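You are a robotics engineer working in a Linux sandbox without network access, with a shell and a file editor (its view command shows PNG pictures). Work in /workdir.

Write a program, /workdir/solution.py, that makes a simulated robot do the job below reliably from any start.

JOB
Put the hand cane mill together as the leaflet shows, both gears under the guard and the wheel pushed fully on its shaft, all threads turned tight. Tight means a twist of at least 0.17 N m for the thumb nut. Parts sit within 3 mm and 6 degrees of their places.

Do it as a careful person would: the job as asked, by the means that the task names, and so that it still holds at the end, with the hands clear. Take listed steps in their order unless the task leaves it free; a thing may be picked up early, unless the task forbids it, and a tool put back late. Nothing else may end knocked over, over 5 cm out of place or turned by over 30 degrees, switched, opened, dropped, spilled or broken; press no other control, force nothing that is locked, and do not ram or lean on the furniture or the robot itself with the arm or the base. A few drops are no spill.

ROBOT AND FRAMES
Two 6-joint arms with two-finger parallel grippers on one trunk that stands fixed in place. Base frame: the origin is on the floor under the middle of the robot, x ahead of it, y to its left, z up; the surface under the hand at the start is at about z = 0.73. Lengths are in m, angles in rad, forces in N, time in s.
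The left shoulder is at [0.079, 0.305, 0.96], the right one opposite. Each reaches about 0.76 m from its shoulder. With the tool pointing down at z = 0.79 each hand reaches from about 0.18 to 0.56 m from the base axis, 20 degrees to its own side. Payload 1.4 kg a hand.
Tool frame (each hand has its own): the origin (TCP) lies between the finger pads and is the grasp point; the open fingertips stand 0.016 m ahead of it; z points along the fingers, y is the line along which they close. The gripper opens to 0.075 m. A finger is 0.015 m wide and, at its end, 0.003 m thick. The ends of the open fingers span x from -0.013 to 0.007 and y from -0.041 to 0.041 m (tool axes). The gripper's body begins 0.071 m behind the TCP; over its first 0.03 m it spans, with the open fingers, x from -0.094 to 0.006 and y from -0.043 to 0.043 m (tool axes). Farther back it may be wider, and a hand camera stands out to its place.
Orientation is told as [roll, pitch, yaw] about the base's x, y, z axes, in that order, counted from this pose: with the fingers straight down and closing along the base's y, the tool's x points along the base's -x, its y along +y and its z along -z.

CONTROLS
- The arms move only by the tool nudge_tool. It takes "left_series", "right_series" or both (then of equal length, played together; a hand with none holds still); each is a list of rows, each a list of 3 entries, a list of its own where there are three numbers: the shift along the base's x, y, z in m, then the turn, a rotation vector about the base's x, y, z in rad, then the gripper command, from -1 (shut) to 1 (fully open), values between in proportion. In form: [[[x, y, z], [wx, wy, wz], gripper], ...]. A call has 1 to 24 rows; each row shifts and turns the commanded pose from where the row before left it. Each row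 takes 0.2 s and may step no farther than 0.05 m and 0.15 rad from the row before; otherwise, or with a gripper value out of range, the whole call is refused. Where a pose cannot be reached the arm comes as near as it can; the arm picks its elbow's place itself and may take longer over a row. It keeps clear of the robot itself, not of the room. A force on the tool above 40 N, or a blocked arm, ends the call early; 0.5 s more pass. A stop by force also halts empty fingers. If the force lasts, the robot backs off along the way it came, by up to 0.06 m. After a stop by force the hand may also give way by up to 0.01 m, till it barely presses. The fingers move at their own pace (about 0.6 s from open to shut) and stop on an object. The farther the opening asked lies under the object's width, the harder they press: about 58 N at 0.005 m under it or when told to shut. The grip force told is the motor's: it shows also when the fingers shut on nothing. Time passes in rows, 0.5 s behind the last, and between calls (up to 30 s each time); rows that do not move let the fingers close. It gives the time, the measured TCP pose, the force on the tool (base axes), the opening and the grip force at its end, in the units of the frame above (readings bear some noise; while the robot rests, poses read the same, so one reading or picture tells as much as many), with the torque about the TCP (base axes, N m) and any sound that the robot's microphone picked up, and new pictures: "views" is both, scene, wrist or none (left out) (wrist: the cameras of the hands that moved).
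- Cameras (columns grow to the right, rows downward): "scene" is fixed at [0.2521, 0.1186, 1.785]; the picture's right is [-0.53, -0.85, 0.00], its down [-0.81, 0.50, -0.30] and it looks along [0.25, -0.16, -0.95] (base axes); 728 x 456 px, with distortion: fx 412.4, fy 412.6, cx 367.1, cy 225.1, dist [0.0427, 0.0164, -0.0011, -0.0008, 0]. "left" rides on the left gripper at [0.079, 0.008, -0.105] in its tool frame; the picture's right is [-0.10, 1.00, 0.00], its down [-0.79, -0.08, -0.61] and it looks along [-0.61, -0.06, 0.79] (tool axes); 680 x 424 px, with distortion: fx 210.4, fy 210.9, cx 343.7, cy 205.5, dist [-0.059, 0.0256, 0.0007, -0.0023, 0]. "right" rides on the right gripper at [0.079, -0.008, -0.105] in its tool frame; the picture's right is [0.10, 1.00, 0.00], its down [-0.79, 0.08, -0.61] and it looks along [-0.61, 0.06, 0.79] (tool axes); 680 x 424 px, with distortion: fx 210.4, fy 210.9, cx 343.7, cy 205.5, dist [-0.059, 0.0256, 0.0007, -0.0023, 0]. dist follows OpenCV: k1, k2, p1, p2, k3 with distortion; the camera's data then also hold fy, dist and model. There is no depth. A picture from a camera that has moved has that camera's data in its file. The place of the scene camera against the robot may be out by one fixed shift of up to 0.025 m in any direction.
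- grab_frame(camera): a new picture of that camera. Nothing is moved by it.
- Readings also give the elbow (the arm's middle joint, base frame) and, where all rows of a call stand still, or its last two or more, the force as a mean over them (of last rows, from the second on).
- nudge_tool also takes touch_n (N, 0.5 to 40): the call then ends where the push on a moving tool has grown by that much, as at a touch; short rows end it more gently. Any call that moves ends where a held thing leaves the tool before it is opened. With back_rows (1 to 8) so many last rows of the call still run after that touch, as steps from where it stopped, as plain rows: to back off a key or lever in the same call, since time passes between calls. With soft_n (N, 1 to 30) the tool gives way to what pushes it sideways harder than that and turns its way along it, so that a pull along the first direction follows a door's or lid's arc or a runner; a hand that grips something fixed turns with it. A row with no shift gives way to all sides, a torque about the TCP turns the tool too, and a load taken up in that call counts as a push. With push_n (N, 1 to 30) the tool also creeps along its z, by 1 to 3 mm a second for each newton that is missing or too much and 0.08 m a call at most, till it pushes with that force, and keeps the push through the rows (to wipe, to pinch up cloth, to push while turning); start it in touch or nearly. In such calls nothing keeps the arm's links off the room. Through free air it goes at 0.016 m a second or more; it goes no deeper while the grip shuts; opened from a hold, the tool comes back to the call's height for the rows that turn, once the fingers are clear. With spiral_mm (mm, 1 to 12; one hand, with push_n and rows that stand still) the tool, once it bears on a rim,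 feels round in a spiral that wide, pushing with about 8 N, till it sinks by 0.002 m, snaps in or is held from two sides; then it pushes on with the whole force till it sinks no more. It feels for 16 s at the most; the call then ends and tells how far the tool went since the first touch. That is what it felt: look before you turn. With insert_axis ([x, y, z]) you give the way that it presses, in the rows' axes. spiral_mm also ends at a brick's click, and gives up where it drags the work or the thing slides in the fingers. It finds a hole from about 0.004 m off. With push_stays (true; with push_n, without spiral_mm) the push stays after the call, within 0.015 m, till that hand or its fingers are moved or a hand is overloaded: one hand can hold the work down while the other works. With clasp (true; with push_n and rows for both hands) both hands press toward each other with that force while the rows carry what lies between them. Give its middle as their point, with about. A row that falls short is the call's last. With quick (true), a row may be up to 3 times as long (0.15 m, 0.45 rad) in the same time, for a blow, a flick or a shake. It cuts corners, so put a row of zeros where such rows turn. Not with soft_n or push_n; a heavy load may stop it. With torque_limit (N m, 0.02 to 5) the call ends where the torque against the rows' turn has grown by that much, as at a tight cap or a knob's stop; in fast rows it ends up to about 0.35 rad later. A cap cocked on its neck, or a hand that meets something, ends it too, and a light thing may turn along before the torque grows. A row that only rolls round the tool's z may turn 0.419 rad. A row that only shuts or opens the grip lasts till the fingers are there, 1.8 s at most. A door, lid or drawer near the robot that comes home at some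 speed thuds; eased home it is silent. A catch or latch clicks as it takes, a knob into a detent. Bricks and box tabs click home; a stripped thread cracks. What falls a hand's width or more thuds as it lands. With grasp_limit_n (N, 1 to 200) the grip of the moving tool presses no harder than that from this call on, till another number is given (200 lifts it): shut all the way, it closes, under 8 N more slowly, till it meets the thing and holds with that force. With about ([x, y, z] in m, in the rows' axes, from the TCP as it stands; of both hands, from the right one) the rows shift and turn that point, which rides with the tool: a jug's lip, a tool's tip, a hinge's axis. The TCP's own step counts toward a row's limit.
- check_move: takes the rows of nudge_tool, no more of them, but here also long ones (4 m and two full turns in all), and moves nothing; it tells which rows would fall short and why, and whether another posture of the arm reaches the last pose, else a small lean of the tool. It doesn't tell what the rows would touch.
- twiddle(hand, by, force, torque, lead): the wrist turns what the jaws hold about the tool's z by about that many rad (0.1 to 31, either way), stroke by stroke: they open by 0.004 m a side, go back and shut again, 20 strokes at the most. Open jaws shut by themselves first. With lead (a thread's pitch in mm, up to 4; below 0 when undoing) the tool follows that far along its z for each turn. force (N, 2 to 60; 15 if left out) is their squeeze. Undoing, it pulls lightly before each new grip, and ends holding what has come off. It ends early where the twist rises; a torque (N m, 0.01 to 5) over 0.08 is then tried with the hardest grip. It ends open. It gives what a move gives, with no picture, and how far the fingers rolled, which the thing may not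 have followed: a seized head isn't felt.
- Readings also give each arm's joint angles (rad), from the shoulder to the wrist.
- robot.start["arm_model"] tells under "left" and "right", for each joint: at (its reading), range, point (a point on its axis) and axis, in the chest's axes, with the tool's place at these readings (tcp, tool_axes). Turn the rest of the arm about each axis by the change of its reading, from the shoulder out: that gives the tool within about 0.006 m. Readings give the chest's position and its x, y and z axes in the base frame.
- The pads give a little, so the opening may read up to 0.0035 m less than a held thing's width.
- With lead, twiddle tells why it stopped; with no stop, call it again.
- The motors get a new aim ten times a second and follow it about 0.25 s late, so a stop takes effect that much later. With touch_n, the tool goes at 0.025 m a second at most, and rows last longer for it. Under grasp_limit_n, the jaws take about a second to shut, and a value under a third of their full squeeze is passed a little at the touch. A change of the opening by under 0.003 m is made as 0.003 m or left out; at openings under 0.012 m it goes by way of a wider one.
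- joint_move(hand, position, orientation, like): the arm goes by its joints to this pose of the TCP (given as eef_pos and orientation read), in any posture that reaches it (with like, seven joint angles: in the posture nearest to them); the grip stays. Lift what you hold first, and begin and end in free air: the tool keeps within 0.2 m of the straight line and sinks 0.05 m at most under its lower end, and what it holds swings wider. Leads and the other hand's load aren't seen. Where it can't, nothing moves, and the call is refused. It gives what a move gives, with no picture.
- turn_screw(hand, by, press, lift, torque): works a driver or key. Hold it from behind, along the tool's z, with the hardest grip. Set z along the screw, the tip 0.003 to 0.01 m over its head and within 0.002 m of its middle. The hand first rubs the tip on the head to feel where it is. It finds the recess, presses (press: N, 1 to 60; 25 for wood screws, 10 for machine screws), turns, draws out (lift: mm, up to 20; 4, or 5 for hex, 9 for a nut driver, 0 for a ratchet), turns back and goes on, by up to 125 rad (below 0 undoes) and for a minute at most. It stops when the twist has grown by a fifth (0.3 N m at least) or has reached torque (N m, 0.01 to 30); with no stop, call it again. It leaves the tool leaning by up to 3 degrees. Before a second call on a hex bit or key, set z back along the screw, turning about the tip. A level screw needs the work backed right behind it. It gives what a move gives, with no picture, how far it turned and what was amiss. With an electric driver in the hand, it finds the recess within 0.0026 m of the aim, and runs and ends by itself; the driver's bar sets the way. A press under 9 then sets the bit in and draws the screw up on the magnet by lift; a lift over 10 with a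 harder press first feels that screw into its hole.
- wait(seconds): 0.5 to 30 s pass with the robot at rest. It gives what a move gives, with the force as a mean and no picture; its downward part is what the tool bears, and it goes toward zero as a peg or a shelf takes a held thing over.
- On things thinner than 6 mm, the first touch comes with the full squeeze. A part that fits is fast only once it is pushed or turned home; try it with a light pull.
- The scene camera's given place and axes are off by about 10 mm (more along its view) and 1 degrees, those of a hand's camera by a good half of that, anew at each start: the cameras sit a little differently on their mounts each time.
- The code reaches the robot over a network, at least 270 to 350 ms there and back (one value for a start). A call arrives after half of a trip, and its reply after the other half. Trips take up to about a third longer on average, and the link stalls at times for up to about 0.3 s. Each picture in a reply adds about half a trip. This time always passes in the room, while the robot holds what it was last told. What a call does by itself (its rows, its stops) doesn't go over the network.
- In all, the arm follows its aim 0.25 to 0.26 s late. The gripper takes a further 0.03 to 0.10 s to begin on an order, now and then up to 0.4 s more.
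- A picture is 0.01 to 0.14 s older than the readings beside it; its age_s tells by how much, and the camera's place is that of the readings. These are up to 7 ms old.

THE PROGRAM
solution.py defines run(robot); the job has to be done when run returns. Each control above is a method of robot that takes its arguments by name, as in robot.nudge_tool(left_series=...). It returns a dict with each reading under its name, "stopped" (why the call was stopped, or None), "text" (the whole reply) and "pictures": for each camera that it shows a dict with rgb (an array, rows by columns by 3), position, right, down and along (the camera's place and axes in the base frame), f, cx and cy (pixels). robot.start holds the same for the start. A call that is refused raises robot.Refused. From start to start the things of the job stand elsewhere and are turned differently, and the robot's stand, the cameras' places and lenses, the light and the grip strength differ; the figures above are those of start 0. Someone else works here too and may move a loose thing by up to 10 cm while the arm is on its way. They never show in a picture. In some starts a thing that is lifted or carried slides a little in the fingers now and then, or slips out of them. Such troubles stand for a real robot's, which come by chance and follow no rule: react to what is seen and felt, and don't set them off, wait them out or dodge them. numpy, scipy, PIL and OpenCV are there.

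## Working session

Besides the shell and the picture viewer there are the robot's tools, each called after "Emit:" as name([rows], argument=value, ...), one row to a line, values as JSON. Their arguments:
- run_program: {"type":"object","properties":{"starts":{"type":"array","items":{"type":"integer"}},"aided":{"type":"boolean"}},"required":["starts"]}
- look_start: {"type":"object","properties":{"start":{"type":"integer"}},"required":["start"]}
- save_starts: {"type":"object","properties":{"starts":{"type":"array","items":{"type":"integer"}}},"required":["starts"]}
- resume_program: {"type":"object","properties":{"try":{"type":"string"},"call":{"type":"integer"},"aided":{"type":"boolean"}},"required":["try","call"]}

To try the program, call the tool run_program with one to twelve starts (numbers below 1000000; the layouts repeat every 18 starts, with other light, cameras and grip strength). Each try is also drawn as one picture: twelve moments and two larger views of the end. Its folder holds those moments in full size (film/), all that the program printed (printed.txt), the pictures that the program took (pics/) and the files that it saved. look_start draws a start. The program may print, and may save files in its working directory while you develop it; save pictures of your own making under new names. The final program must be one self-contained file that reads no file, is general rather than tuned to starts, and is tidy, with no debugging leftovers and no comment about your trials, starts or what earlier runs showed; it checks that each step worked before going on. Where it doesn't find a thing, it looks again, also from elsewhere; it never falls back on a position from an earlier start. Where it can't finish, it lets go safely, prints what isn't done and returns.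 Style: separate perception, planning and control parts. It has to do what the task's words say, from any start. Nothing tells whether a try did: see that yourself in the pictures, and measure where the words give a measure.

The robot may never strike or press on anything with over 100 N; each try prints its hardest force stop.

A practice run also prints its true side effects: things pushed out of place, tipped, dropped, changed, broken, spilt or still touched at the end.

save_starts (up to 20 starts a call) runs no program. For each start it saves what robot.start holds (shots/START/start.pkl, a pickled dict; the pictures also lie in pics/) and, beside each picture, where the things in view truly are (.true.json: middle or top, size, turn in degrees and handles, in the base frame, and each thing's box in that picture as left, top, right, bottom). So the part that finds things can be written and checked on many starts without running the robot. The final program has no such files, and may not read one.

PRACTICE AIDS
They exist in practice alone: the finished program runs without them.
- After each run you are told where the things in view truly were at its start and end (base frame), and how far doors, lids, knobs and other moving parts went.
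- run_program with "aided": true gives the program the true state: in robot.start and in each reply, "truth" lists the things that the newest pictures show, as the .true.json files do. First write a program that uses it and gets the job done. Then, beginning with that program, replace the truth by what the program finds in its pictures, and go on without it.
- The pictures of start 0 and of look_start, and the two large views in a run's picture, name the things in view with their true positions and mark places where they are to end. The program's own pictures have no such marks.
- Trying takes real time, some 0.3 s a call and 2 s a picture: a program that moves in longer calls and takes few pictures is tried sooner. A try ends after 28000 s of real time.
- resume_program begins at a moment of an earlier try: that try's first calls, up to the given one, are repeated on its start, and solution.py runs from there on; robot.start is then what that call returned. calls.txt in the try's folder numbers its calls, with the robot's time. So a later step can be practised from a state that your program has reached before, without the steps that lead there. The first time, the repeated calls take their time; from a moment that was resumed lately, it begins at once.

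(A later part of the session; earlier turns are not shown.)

```bash
cd /workdir && cat src/i_skills.py
```

```text
# ======================================================================================
# Control: looking
# ======================================================================================
class Looker:
    """Moves the hands' cameras about to learn where things are."""

    def __init__(self, robot):
        self.robot, self.world = robot, World(robot.start)
        self.arms = [Arm(robot, self.world, side) for side in SIDES]
        self.shot, self.album = None, []

    def use(self, arm):
        """Gets the other arm out of the way, unless it holds something. If need be, this one makes room first."""
        for other in self.arms:
            if other is not arm and not other.load:
                try:
                    other.park()
                except Trouble:
                    for each in sorted(self.arms, key=lambda each: each is other):
                        if not each.load:
                            each.park()

    def look(self, name, shifts=None, data=None):
        """Takes in a picture, and marks as lost the loose things that it should show but does not."""
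        data = data or self.robot.grab_frame(camera=name)['pictures'][name]
        world, picture = self.world, Picture(data)
        if name == 'scene':
            world.find_layout(name, picture)
        fits = world.look(name, picture, shifts)
        self.shot = Shot(name, picture, world.cameras[name].pose)
        self.album = self.album[-5:] + [(name, data, self.shot.camera)]
        if sum(map(credible, fits.values())) >= 2:
            for body, found in fits.items():
                if body.parent is not world.frame and not body.held and body not in world.trays:
                    body.lost = found.count >= (120 if body is world.frame else 30) and found.score < 0.25
        return fits

    def inspect(self, point, standoff, used=(), shifts=None, arms=None):
        """Looks at a point with a free hand's camera, from a direction unlike those used; gives the fits and the direction."""
        free = [arm for arm in self.arms if not arm.load]
        space = free_space(self.world, free[0].tool if len(free) == 1 else None)
        for arm, T in itertools.islice(viewpoints(arms or free, space, point, standoff, used), 4):
            try:
                self.use(arm)
                if arm.grip < 0.9 and free_space(self.world).hand_gap(arm.tool.pose[None], FULL_OPENING)[0] > 5 * MM:
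                    arm.open(FULL_OPENING)
                arm.travel(T)
            except Trouble:
                continue
            if arm.grip < 0.9:
                arm.open(FULL_OPENING)
            return self.look(arm.side, shifts), unit(point - apply(T, EYE))
        raise Trouble('no camera gets a view of the place')

    def survey(self):
        """Finds the frame, the trays and the parts, and with that how the arms and the cameras are off."""
        world = self.world
        for name in ('scene',) + SIDES:
            self.look(name, data=self.robot.start['pictures'][name])
        if any(body.lost for body in [world.frame] + world.trays):
            self.use(None)
            self.look('scene')
        if any(body.lost for body in world.trays):
            raise Trouble('the trays are not in sight')
        for arm, tray in zip(self.arms[::-1], world.trays[::-1]):
            between = (tray.pose[:3, 3] + world.frame.pose[:3, 3]) / 2
            for point, standoff in ((tray.pose[:3, 3], 0.26), (tray.pose[:3, 3], 0.17), (between, 0.24)):
                self.inspect(point, standoff, arms=[arm])
        self._turn_frame_right()

    def _turn_frame_right(self):
        """The frame's two sides look much alike; keeps the way round that the last pictures bear out better."""
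        world, frame = self.world, self.world.frame
        poses, scores = (frame.pose, frame.pose @ pose(R=HALF_TURNS['z'])), np.zeros(2)
        for name, data, camera in self.album:
            view = world.view(name, Picture(data))._replace(camera=camera)
            fits = [fit([view], [(FRAME.shape, SAME)], T, scatter(2, 0.5), [frame]) for T in poses]
            scores += [found.score * found.count ** 0.5 for found in fits]
        if scores[1] > scores[0]:
            frame.reset(None, poses[1], scatter((2, 2, 0.3), (0.05, 0.05, 0.7)))

    def locate_frame(self):
        frame, used = self.world.frame, []
        self.use(None)
        self.look('scene')
        for standoff in (0.26, 0.2, 0.2):
            if frame.lost:
                raise Trouble('the frame is not to be found')
            used.append(self.inspect(middle_of(frame), standoff, used)[1])
        self.album = self.album[-4:]
        self._turn_frame_right()

    def _hunches(self, body):
        """Yields places where a lost part may be: by the last pictures, by the fixed camera, and then anywhere."""
        world, last = self.world, np.r_[middle_of(body)[:2], TABLE + 0.02]
        if self.shot.name in SIDES:
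            fits = world.search(body, self.shot, last, 0.33)
            yield from (apply(found.pose, body.kind.shape.middle) for found in fits[:2] if credible(found))
        yield last
        self.use(None)
        self.look('scene')
        shot = self.shot
        for radius in (0.16, 0.8):
            yield from (apply(found.pose, body.kind.shape.middle) for found in world.search(body, shot, last, radius)[:3])
        yield from sorted(ground((0.27, 0.75), (-0.52, 0.6), 0.15) + 0.02 * Z, key=lambda point: norm(point - last))

    def locate(self, body):
        """Finds a lost part, and confirms it from close by."""
        world, kind, seen = self.world, body.kind, []
        sure = CREDIBLE + (0.11 if kind.paint in COLOURS else 0.14)
        for point in self._hunches(body):
            if any(norm(point - other) < 0.04 for other in seen):
                continue
            seen.append(point)
            try:
                ray = self.inspect(point, min(0.06 + 1.6 * kind.shape.radius, 0.19))[1]
                for found in filter(credible, world.search(body, self.shot, point, 0.12)[:1]):
                    world.adopt(body, found)
                    self.inspect(middle_of(body), 0.06 + 0.6 * kind.shape.radius, [ray])
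                    body.lost = True
                    for closer in world.search(body, self.shot, middle_of(body), 0.025)[:1]:
                        if closer.score > sure and closer.count >= 40:
                            return world.adopt(body, closer)
            except Trouble:
                body.lost = True
        raise Trouble(f'the {kind.name} is not to be found')

    def read_shaft(self):
        """Finds how the long roller's hexagon end is turned."""
        world, shaft, used, contrast = self.world, self.world.shaft, [], 0
        for _ in range(3):
            used.append(self.inspect(apply(shaft.pose, 85 * MM * X), 0.07, used)[1])
            contrast = contrast + crease_contrast(world.view(self.shot.name, self.shot.picture), shaft)
            if len(used) > 1 and contrast.max() > 4 * np.median(contrast):
                break
        spin = pose(R=turns(X, wrap(contrast.argmax() * 2 * DEG, 60 * DEG)))
        shaft.reset(world.frame, shaft.local @ spin, scatter(0.3, (1, 0.1, 0.1)))

    def spot(self, arm, body):
        """Looks at a body that the hand is about to take, and makes sure that it still is where it was."""
        before = body.pose
        found = self.look(arm.side, {body: nudges(body)}).get(body, NO_FIT)
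        if found.count >= 30 and not credible(found):
            body.lost = True
        if body.lost or apart(body.kind, before[None], body.pose)[0] > 8 * MM:
            raise Trouble(f'the {body.kind.name} is not where it was')

    def watch(self, arm):
        """Looks at the thing in the hand, which may have slid or slipped out."""
        body = arm.load
        if arm.emptied:
            raise Trouble(f'the {body.kind.name} has slipped out')
        if body.lost:
            return
        body.loosen(scatter(0.08, 0.1))
        found = self.look(arm.side, {body: slips(body)}).get(body, NO_FIT)
        if found.count >= 20 and not credible(found):
            wider = [scatter((s, 3, s), (6, a, 6), body.local[:3, :3]) for s in (6, 12) for a in (15, 35)]
            found = self.world.measure(arm.side, self.shot.picture, body, wider)
        if found.count >= 20 and found.score < 0.3:
            body.lost = True
            raise Trouble(f'the {body.kind.name} is not in the hand as it was')


# ======================================================================================
# Control: picking, placing, pushing and turning
# ======================================================================================
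class Worker(Looker):
    """The hands' skills. Each checks its result and raises Trouble if it has not worked."""

    def close_on(self, body, leg):
        """Brings the hand to a grasp, looking as it comes nearer, and closes the fingers."""
        arm = leg.arm
        openings = [min(ajar(leg.width) + more * MM, FULL_OPENING) for more in (14, 7, 0)]
        opening, out = way_out(arm.chain, free_space(self.world, arm.tool), body.pose @ leg.grasp, openings)
        arm.open(opening)
        arm.travel(shifted(body.pose @ leg.grasp, out))
        self.spot(arm, body)
        arm.settle(shifted(body.pose @ leg.grasp, out), unit(out), 2 * MM)
        outside = arm.tool.pose
        try:
            for share in (0.45, 0.0):
                arm.glide([shifted(body.pose @ leg.grasp, share * out + 2 * MM * unit(out))])
                if norm(arm.lag()) > 5.5 * MM:
                    raise Trouble(f'the fingers met something on their way to the {body.kind.name}')
                arm.learn(0.5)
                self.spot(arm, body)
            arm.settle(body.pose @ leg.grasp, unit(out), 0.9 * MM, PAD, tries=3)
            arm.open(0)
            if arm.tool.opening < 0.8 * MM or abs(arm.tool.opening - leg.width + 0.7 * MM) > 3.2 * MM and not leg.slanted:
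                arm.open(opening)
                raise Trouble(f'the fingers did not close well on the {body.kind.name}')
        except Trouble:
            arm.glide([outside])
            raise

    def withdraw(self, arm, back=Z):
        """Opens the fingers and draws the hand out into the free air."""
        T = arm.tool.pose
        openings = [min(ajar(arm.tool.opening) + more * MM, FULL_OPENING) for more in (7, 0)]
        opening, out = way_out(arm.chain, free_space(self.world, arm.tool), T, openings, back)
        arm.open(opening)
        if arm.miss(T) > 2 * MM:
            arm.learn(1.0)
            arm.glide([T])
        arm.glide([shifted(T, out)])

    def carry_frame(self, legs):
        """Carries the frame, which is too heavy for one hand, along the legs' way."""
        frame, holding = self.world.frame, []
        self.use(None)
        try:
            for leg in legs:
                self.close_on(frame, leg)
                holding.append(leg.arm)
            grasps = [inv(frame.pose) @ arm.tool.pose for arm in self.arms]
            try:
                self._lift_along(grasps, legs[0].goal.way @ inv(legs[0].goal.way[0]) @ frame.pose)
            finally:
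                self._lower(grasps)
        finally:
            for arm in holding:
                arm.tool.load, arm.trim, arm.grip = 0.0, np.zeros(6), grip_for(ajar(arm.tool.opening))
            if holding:
                play({arm: [arm.aim] for arm in holding})
            for arm in holding[::-1]:
                self.withdraw(arm)
                self.look(arm.side, {frame: nudges(frame)})

    def _lift_along(self, grasps, way):
        for arm in self.arms:
            arm.tool.load = FRAME.mass / 2
        for stretch in [way[:1]] * 3 + np.array_split(way[1:], 3):
            glide_together(self.arms, grasps, shifted(stretch, 0.012 * Z))
            for arm in self.arms:
                arm.learn(0.5)

    def _lower(self, grasps):
        def standing():
            T = blend(*[arm.tool.pose @ inv(grasp) for arm, grasp in zip(self.arms, grasps)], 0.5)
            return flat_pose(*T[:2, 3], TABLE, heading(T))

        self.world.frame.reset(None, standing(), scatter((4, 4, 0.3), (0.05, 0.05, 2)))
        way = self.world.frame.pose[None]
        glide_together(self.arms, grasps, way, 0.004)
        for arm in self.arms:
            arm.tool.load, arm.trim = 0.0, np.zeros(6)
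        glide_together(self.arms, grasps, way, 0.004)

    def pick(self, body, leg, lift):
        """Takes hold of a part and brings it out along lift, a way that ends where it lies."""
        arm, shifts, support = leg.arm, (lift[::-1] - lift[-1])[1:, :3, 3], body.parent
        self.use(arm)
        self.close_on(body, leg)
        self.world.grasp(body, arm.tool, leg.grasp)
        body.lost, arm.dropped, arm.held_width = leg.slanted, False, arm.tool.opening
        T = arm.tool.pose
        arm.glide([shifted(T, shifts[0])], pace=0.005)
        if norm(arm.lag()) > 11 * MM:
            self.let_go(arm, support)
            raise Trouble(f'the {body.kind.name} is stuck')
        arm.learn(0.7)
        arm.glide(shifted(T, shifts[1:]))
        self.watch(arm)

    def let_go(self, arm, parent=None, back=Z):
        self.world.release(arm.load, parent)
        arm.relax()
        self.withdraw(arm, back)

    def set_down(self, arm, way):
        """Stands the held thing on the table. If it is not known how it sits in the hand, feels for the table from higher up."""
        body = arm.load
        height = (body.kind.shape.radius if body.lost else 0) + 6 * MM
        arm.travel(shifted(way[0], (height - 6 * MM) * Z) @ inv(body.local))
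        self.watch(arm)
        corners = apply(way[-1] @ inv(body.local), hand_points(arm.tool.opening, False))
        if corners[:, 2].min() < TABLE and not body.lost:
            raise Trouble(f'the {body.kind.name} has slid in the fingers')
        start = shifted(way[-1], height * Z) @ inv(body.local)
        arm.glide([start])
        arm.settle(start, Z, 1.2 * MM)
        arm.advance(start, -Z, 2 * height + 2 * MM, 3.5 * MM, 2.2 * MM)
        self.let_go(arm)
        body.loosen(scatter(1.5, 2))
        if not credible(self.look(arm.side, {body: [scatter(3, 4)] + nudges(body)}).get(body, NO_FIT)):
            body.lost = True

    def insert(self, arm, seat, goal):
        """Puts the held part into its seat, or as near to it as the fingers fit, and lets go."""
        body, frame, lead = arm.load, self.world.frame, np.array(seat.lead) * MM

        def tool_at(offset):
            return frame.pose @ shifted(goal.rest, offset) @ inv(body.local)

        arm.travel(tool_at(lead[0]))
        self.watch(arm)
        if frame.lost:
            raise Trouble('the frame is not where it was')
        arm.settle(tool_at(lead[0]), Z, 1.2 * MM)
        trail, back = [arm.tool.pose], frame.pose[:3, :3] @ unit(lead[-1]) if seat.depth else Z
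        try:
            for corner in lead[1:]:
                self.watch(arm)
                arm.glide([tool_at(corner)], pace=0.008)
                arm.settle(tool_at(corner), Z, 1.0 * MM, tries=2)
                trail.append(arm.tool.pose)
            if seat.depth:
                self._enter(arm, seat, goal, tool_at)
            else:
                arm.glide([tool_at(goal.release)], pace=0.008)
            self.watch(arm)
        except Trouble:
            arm.glide([shifted(arm.tool.pose, (trail[-1] - arm.tool.pose)[:3, 3] @ back * back)] + trail[::-1])
            raise
        self.let_go(arm, frame, back)
        drop = (goal.rest - body.local)[2, 3] * goal.release.any()
        body.reset(frame, shifted(body.local, drop * Z), scatter(0.6, 1))
        frame.loosen(scatter((0.3, 0.3, 0), (0, 0, 0.1)))

    def _enter(self, arm, seat, goal, tool_at):
        """Gets the held part into the mouth of its seat and down it, trying beside the aim where it stands on the rim.

        After some misses, a jam or a slip, the other hand's camera helps from the side.
        """
        body, frame, out = arm.load, self.world.frame, unit(np.array(seat.lead[-1], float))
        back, across = frame.pose[:3, :3] @ out, aligning(Z, out)[:, :2]
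        heights = body.kind.shape.vertices @ (out @ goal.rest[:3, :3])
        nose = body.kind.shape.vertices[heights < heights.min() + 0.1 * MM].mean(0)
        grid = np.array(list(itertools.product(np.arange(-3.4, 3.5, 0.2), repeat=2))) * MM
        hover, used, jams = (seat.depth + 2.5) * MM * out, [], 0
        for attempt in range(15):
            body.unsure |= attempt in (2, 7)
            if body.unsure or attempt == 0:
                chance = np.exp(-0.5 * (norm(grid) / ((0.8 + attempt / 15) * MM)) ** 2)
            aside = across @ grid[chance.argmax()]
            for _ in range(4 if attempt % 3 == 0 or body.unsure else 2):
                arm.settle(tool_at(hover + aside), back, 0.5 * MM, apply(body.local, nose))
                self.watch(arm)
                if body.unsure:
                    self._glance(body, (nose + body.kind.shape.middle) / 2, used)
                if arm.miss(tool_at(hover + aside), apply(body.local, nose)) < 0.7 * MM:
                    break
            start = tool_at(hover + aside)
            if arm.advance(start, -back, 9 * MM, 4.5 * MM, 3.5 * MM) < 6 * MM:
                tried = (apply(inv(frame.pose) @ body.pose, nose) - apply(goal.rest, nose)) @ across
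                chance *= 1 - 0.9 * np.exp(-0.5 * (norm(grid - tried) / (0.55 * MM)) ** 2)
            elif self._slide_home(arm, shifted(start, -9 * MM * back), back, (seat.depth - seat.proud - 6.5) * MM, goal.release):
                return
            else:
                body.unsure, jams = True, jams + 1
            arm.glide([shifted(start, 2 * MM * back)], pace=0.005)
            if jams > 2:
                break
        raise Trouble(f'the {body.kind.name} does not go into its seat')

    def _glance(self, body, point, used):
        """Adds a look with the free hand's camera, from a new side, to the holding hand's last look at its part."""
        own, point = self.shot, apply(body.pose, point)
        try:
            used.append(self.inspect(point, 0.09, used[-2:] + [unit(point - own.camera[:3, 3])])[1])
            self.world.triangulate(body, [own, self.shot])
        except Trouble as trouble:
            print(f'No look from the side: {trouble}.')
        body.unsure = False
        self.use(None)

    @staticmethod
    def _slide_home(arm, start, back, depth, release):
        """Goes down a seat to where the part is let go, or else till it touches. Tells whether it got there."""
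        distance, gone = depth - norm(release), 0.0
        if distance > 4 * MM:
            gone = arm.advance(start, -back, distance - 2 * MM, 7 * MM, 4 * MM)
        if gone > distance - 9 * MM:
            rest = max(distance - gone, 0) + (0.1 if release.any() else 7) * MM
            gone += arm.advance(shifted(start, -gone * back), -back, rest, 3.5 * MM, 2.5 * MM)
        return gone > distance - 4 * MM

    def push(self, body, distance, point, direction, across, opening):
        """Pushes a part in the frame along with the fingertips, watching it go. All is told in the frame's axes."""
        world, frame, R = self.world, self.world.frame, self.world.frame.pose[:3, :3]
        target, run_up = shifted(body.local, distance * direction), distance + 6 * MM
        arm, T = pushing_pose(self.arms, free_space(world, skip=[body]), body.kind.shape, frame.pose @ target,
                              apply(frame.pose, point + distance * direction), R @ direction, R @ across, opening, run_up)
        if arm is None:
            raise Trouble(f'no hand can push the {body.kind.name}')
        self.use(arm)
        arm.open(opening)
        start = shifted(inv(frame.pose) @ T, -run_up * direction)
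        out = way_out(arm.chain, free_space(world, arm.tool), frame.pose @ start, [opening])[1]
        arm.travel(shifted(frame.pose @ start, out))
        for share in (0.4, 0.0):
            self.look(arm.side)
            arm.glide([shifted(frame.pose @ start, share * out)])
        arm.settle(frame.pose @ start, unit(out), 0.7 * MM)
        start, gone = arm.tool.pose, 5 * MM
        for _ in range(14):
            left = (apply(target, body.kind.shape.middle) - apply(body.local, body.kind.shape.middle)) @ direction
            if left < 0.5 * MM or arm.lag() @ R @ direction > 6 * MM:
                break
            step = min(0.6 * left + 0.4 * MM, 10 * MM)
            gone += step
            arm.glide([shifted(start, gone * R @ direction)], pace=0.005)
            body.reset(frame, shifted(body.local, step * direction), scatter(1.5, 1.5))
            self.look(arm.side, {body: [scatter(4, 4)]})
        arm.trim = np.zeros(6)
        T = shifted(arm.tool.pose, -5 * MM * R @ direction)
        arm.glide([T, shifted(T, way_out(arm.chain, free_space(world, arm.tool), T, [opening])[1])])

    def tighten(self, body, seat):
        """Screws a nut that stands on its stud down, setting the hand anew for each spell of turning.

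        It is tight once the twist has twice risen to the torque with the nut down.
        """
        frame, stops = self.world.frame, 0

        def knob():
            return np.r_[seat.pose[:2, 3], body.local[2, 3] + 21 * MM]

        for _ in range(16):
            arm, T = twisting_pose(self.arms, apply(frame.pose, knob()))
            above = inv(frame.pose) @ shifted(T, 24 * MM * Z)
            self.use(arm)
            arm.open(0.038)
            arm.travel(frame.pose @ above)
            if not credible(self.look(arm.side, {body: [scatter((0.1, 0.1, 2), 0.1)]}).get(body, NO_FIT)):
                body.lost = True
                raise Trouble('the thumb nut is not on its stud')
            height = body.local[2, 3] - seat.pose[2, 3]
            if height > 1.8 * MM:
                stops = 0
            elif stops >= 2:
                return
            T = frame.pose @ pose(knob() + PAD, above[:3, :3])
            arm.glide([T])
            arm.settle(T, Z, 0.8 * MM)
            reply = arm.call('twiddle', hand=arm.side, by=7.0, lead=THREAD_PITCH, torque=NUT_TORQUE)
            arm.restart()
            stops += 'twist' in (reply['stopped'] or '')
            height = max(height - abs(reply.get('fingers rolled', 0)) / (2 * np.pi) * THREAD_PITCH * MM, 0)
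            body.reset(frame, shifted(seat.pose, height * Z), scatter((0.1, 0.1, 0.6), 0.1))
            arm.open(0.038)
            arm.glide([shifted(arm.tool.pose, 28 * MM * Z)])
        raise Trouble('the thumb nut does not turn tight')
```

```bash
cd /workdir && cat src/h_arm.py
```

```text
# ======================================================================================
# Control: moving the arms
# ======================================================================================
class Trouble(Exception):
    """A step did not go as planned."""


def grip_for(opening):
    return float(np.clip(2 * opening / FULL_OPENING - 1, -1, 1))


def play(aims, **options):
    """Plays joint aims, one a row, for one arm or both; raises Trouble if the robot stops short."""
    first = next(iter(aims))
    for i in range(0, len(aims[first]), 24):
        series = {}
        for arm, rows in aims.items():
            poses = arm.chain.tool(np.array([arm.aim] + list(rows[i:i + 24])))
            series[arm.side + '_series'] = [[(B[:3, 3] - A[:3, 3]).tolist(), rotvec(B[:3, :3] @ A[:3, :3].T).tolist(),
                                             arm.grip] for A, B in zip(poses, poses[1:])]
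            arm.aim = rows[i:i + 24][-1]
        reply = first.call('nudge_tool', **series, **options)
        if reply['stopped'] or 'now the measured' in reply['text'] or 'out of reach' in reply['text']:
            for arm in aims:
                if 'left the tool' in (reply['stopped'] or ''):
                    arm.dropped, arm.tool.load = True, 0.0
                arm.restart()
            raise Trouble(f'a move ended early ({reply["stopped"] or "out of reach"})')


class Arm:
    """Drives one soft arm to true poses. Its aim leads them by what it gives under its load and by a learnt trim."""
    STIFFNESS = np.array([450, 450, 450, 14, 14, 14.0])
    MOST_TRIM = np.array([2, 2.5, 3.5, 4, 4, 4]) * DEG

    def __init__(self, robot, world, side):
        self.robot, self.world, self.side = robot, world, side
        self.tool = world.tools[side]
        self.chain = self.tool.chain
        self.reply, self.grip, self.held_width, self.dropped = robot.start, 1.0, 0.0, False
        self.restart()

    @property
    def load(self):
        return self.world.load_of(self.tool)

    @property
    def force(self):
        return norm(self.reply[self.side + '_ft_force'])

    @property
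    def emptied(self):
        """Whether the load has slipped out of the fingers."""
        return bool(self.load) and (self.dropped or self.tool.opening < min(self.held_width / 2, MM if self.load.lost else 1))

    def restart(self):
        """Goes on from where the arm is, after the robot itself has moved or stopped it."""
        self.trim = np.zeros(6)
        self.aim = self.aim_for(self.tool.posture)

    def call(self, control, **arguments):
        try:
            self.reply = getattr(self.robot, control)(**arguments)
        except self.robot.Refused as refusal:
            self.restart()
            raise Trouble(f'the robot refused: {refusal}')
        self.world.follow(self.reply)
        return self.reply

    def aim_for(self, posture):
        self.goal = q = self.tool.reading_for(posture)
        sag = (self.chain.gravity(q, self.tool.load) - self.chain.gravity(q, 0)) / self.STIFFNESS if self.tool.load else 0
        return q - sag + self.trim

    def timing(self, path, pace):
        """When, in rows of at most pace metres, each posture of a path is reached."""
        poses = self.chain.tool(path)
        turn = norm((poses[1:, :3, :3] - poses[:-1, :3, :3]).reshape(-1, 9)) / 2 ** 0.5
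        length = np.maximum(norm(np.diff(poses[:, :3, 3], axis=0)) / pace, turn / min(0.13, 8 * pace))
        return np.r_[0, np.cumsum(length + 1e-9)]

    @staticmethod
    def rows(path, time):
        """The path, cut into rows that begin and end gently."""
        share = np.ones(int(time[-1]) + (3 if time[-1] > 1.5 else 1))
        share[[0, -1]] = 0.35
        return list(np.array([np.interp(np.cumsum(share) / share.sum() * time[-1], time, q) for q in path.T]).T)

    def move(self, stretches, pace, **options):
        """Moves through stretches of true postures, slowing down between them."""
        aims = [self.aim]
        for stretch in stretches:
            path = aims[-1:] + [self.aim_for(q) for q in stretch]
            path = np.vstack(path[:1] + [posture_line(a, b, 0.02)[1:] for a, b in zip(path, path[1:])])
            aims += self.rows(path, self.timing(path, pace))
        play({self: aims[1:] + aims[-1:]}, **options)

    def postures(self, poses):
        postures = self.chain.solve(np.array(poses))
        least = np.minimum(self.chain.room(self.tool.posture) - 2 * DEG, 1 * DEG)
        if (self.chain.room(postures) < least).any() or abs(np.diff(postures, axis=0)).max(initial=0) > 0.7:
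            raise Trouble(f'the {self.side} arm cannot reach there')
        return postures

    def glide(self, poses, pace=0.012, **options):
        """Moves the tool along straight lines through the poses."""
        path = []
        for A, B in zip([self.tool.pose] + list(poses), poses):
            step = step_between(A, B)
            count = int(max(norm(step[:3]) / 0.015, norm(step[3:]) / 0.08)) + 1
            path += [blend(A, B, k / count) for k in range(1, count + 1)]
        self.move([self.postures(path)], pace, **options)

    def travel(self, T):
        """Goes to a tool pose by a way that is clear of everything known."""
        goal, body = self.chain.solve(T), self.load
        load = apply(body.local, body.kind.shape.skin(8)) if body else np.zeros((0, 3))
        path = self.chain.room(goal).min() > 0 and find_path(
            self.chain, free_space(self.world, self.tool), self.tool.posture, goal, self.tool.opening, load)
        if not path:
            raise Trouble(f'the {self.side} arm finds no free way')
        self.trim = np.zeros(6)
        self.move([[q] for q in path[1:]], 0.03)
        if norm(self.lag()) > 12 * MM and self.force < 12:
            self.restart()
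            self.move([[goal]], 0.03)
        self.check_lag()

    def park(self):
        if norm(self.tool.posture - self.tool.home) > 0.15:
            self.travel(self.chain.tool(self.tool.home))

    def lag(self):
        """The shift by which the tool has fallen short of its last goal."""
        goal, now = self.chain.tool(np.array([self.goal, self.tool.q]))
        return goal[:3, 3] - now[:3, 3]

    def check_lag(self):
        """After a move through free air the arm has to be near its goal."""
        if norm(self.lag()) > 22 * MM or norm(step_between(*self.chain.tool(np.array([self.goal, self.tool.q])))[3:]) > 6 * DEG:
            self.restart()
            raise Trouble(f'the {self.side} arm has not got where it was sent')

    def learn(self, gain):
        """Trims the aim by a share of what the last move, made through free air, has fallen short."""
        self.check_lag()
        self.trim = np.clip(self.trim + gain * (self.goal - self.tool.q), -self.MOST_TRIM, self.MOST_TRIM)
        self.goal = self.goal + gain * (self.tool.q - self.goal)

    def miss(self, T, point=(0, 0, 0)):
        """How far a point of the tool is from where it would be at T, with a little added for the turn."""
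        return norm(apply(T, point) - apply(self.tool.pose, point)) + 0.03 * norm(step_between(T, self.tool.pose)[3:])

    def settle(self, T, back, tolerance, point=(0, 0, 0), tries=4):
        """Comes to a pose in free air. Each try ends with the same short approach, so friction acts alike in each."""
        for k in range(tries):
            if self.miss(T, point) < tolerance:
                break
            self.move([[q] for q in self.postures([shifted(T, d * MM * back) for d in (5, 3, 1, 0)])], 0.008)
            self.learn(0.9 if self.miss(T, point) > 2 * MM else 0.6)

    def advance(self, start, direction, distance, step, firmness):
        """Goes along a line from start, in steps, till it is held back by firmness; gives how far it got."""
        for gone in np.linspace(0, distance, int(np.ceil(distance / step)) + 1)[1:]:
            self.glide([shifted(start, gone * direction)], pace=0.005)
            if self.lag() @ direction > firmness or self.force > 24:
                break
        return (self.tool.pose - start)[:3, 3] @ direction

    def relax(self):
        """Stops pressing on whatever the tool touches."""
        self.move([[self.tool.posture]], 0.01)

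    def open(self, width):
        """Moves the fingers to an opening; at 0 they close on whatever is between them."""
        self.grip = grip_for(width)
        play({self: [self.aim]})


def glide_together(arms, grasps, way, pace=0.01):
    """Moves a thing that both hands hold, at the grasps, through a way of close poses."""
    paths = [np.array([arm.aim] + [arm.aim_for(q) for q in arm.postures(way @ grasp)]) for arm, grasp in zip(arms, grasps)]
    time = np.r_[0, np.cumsum(np.max([np.diff(arm.timing(path, pace)) for arm, path in zip(arms, paths)], axis=0))]
    play({arm: arm.rows(path, time) for arm, path in zip(arms, paths)})
```

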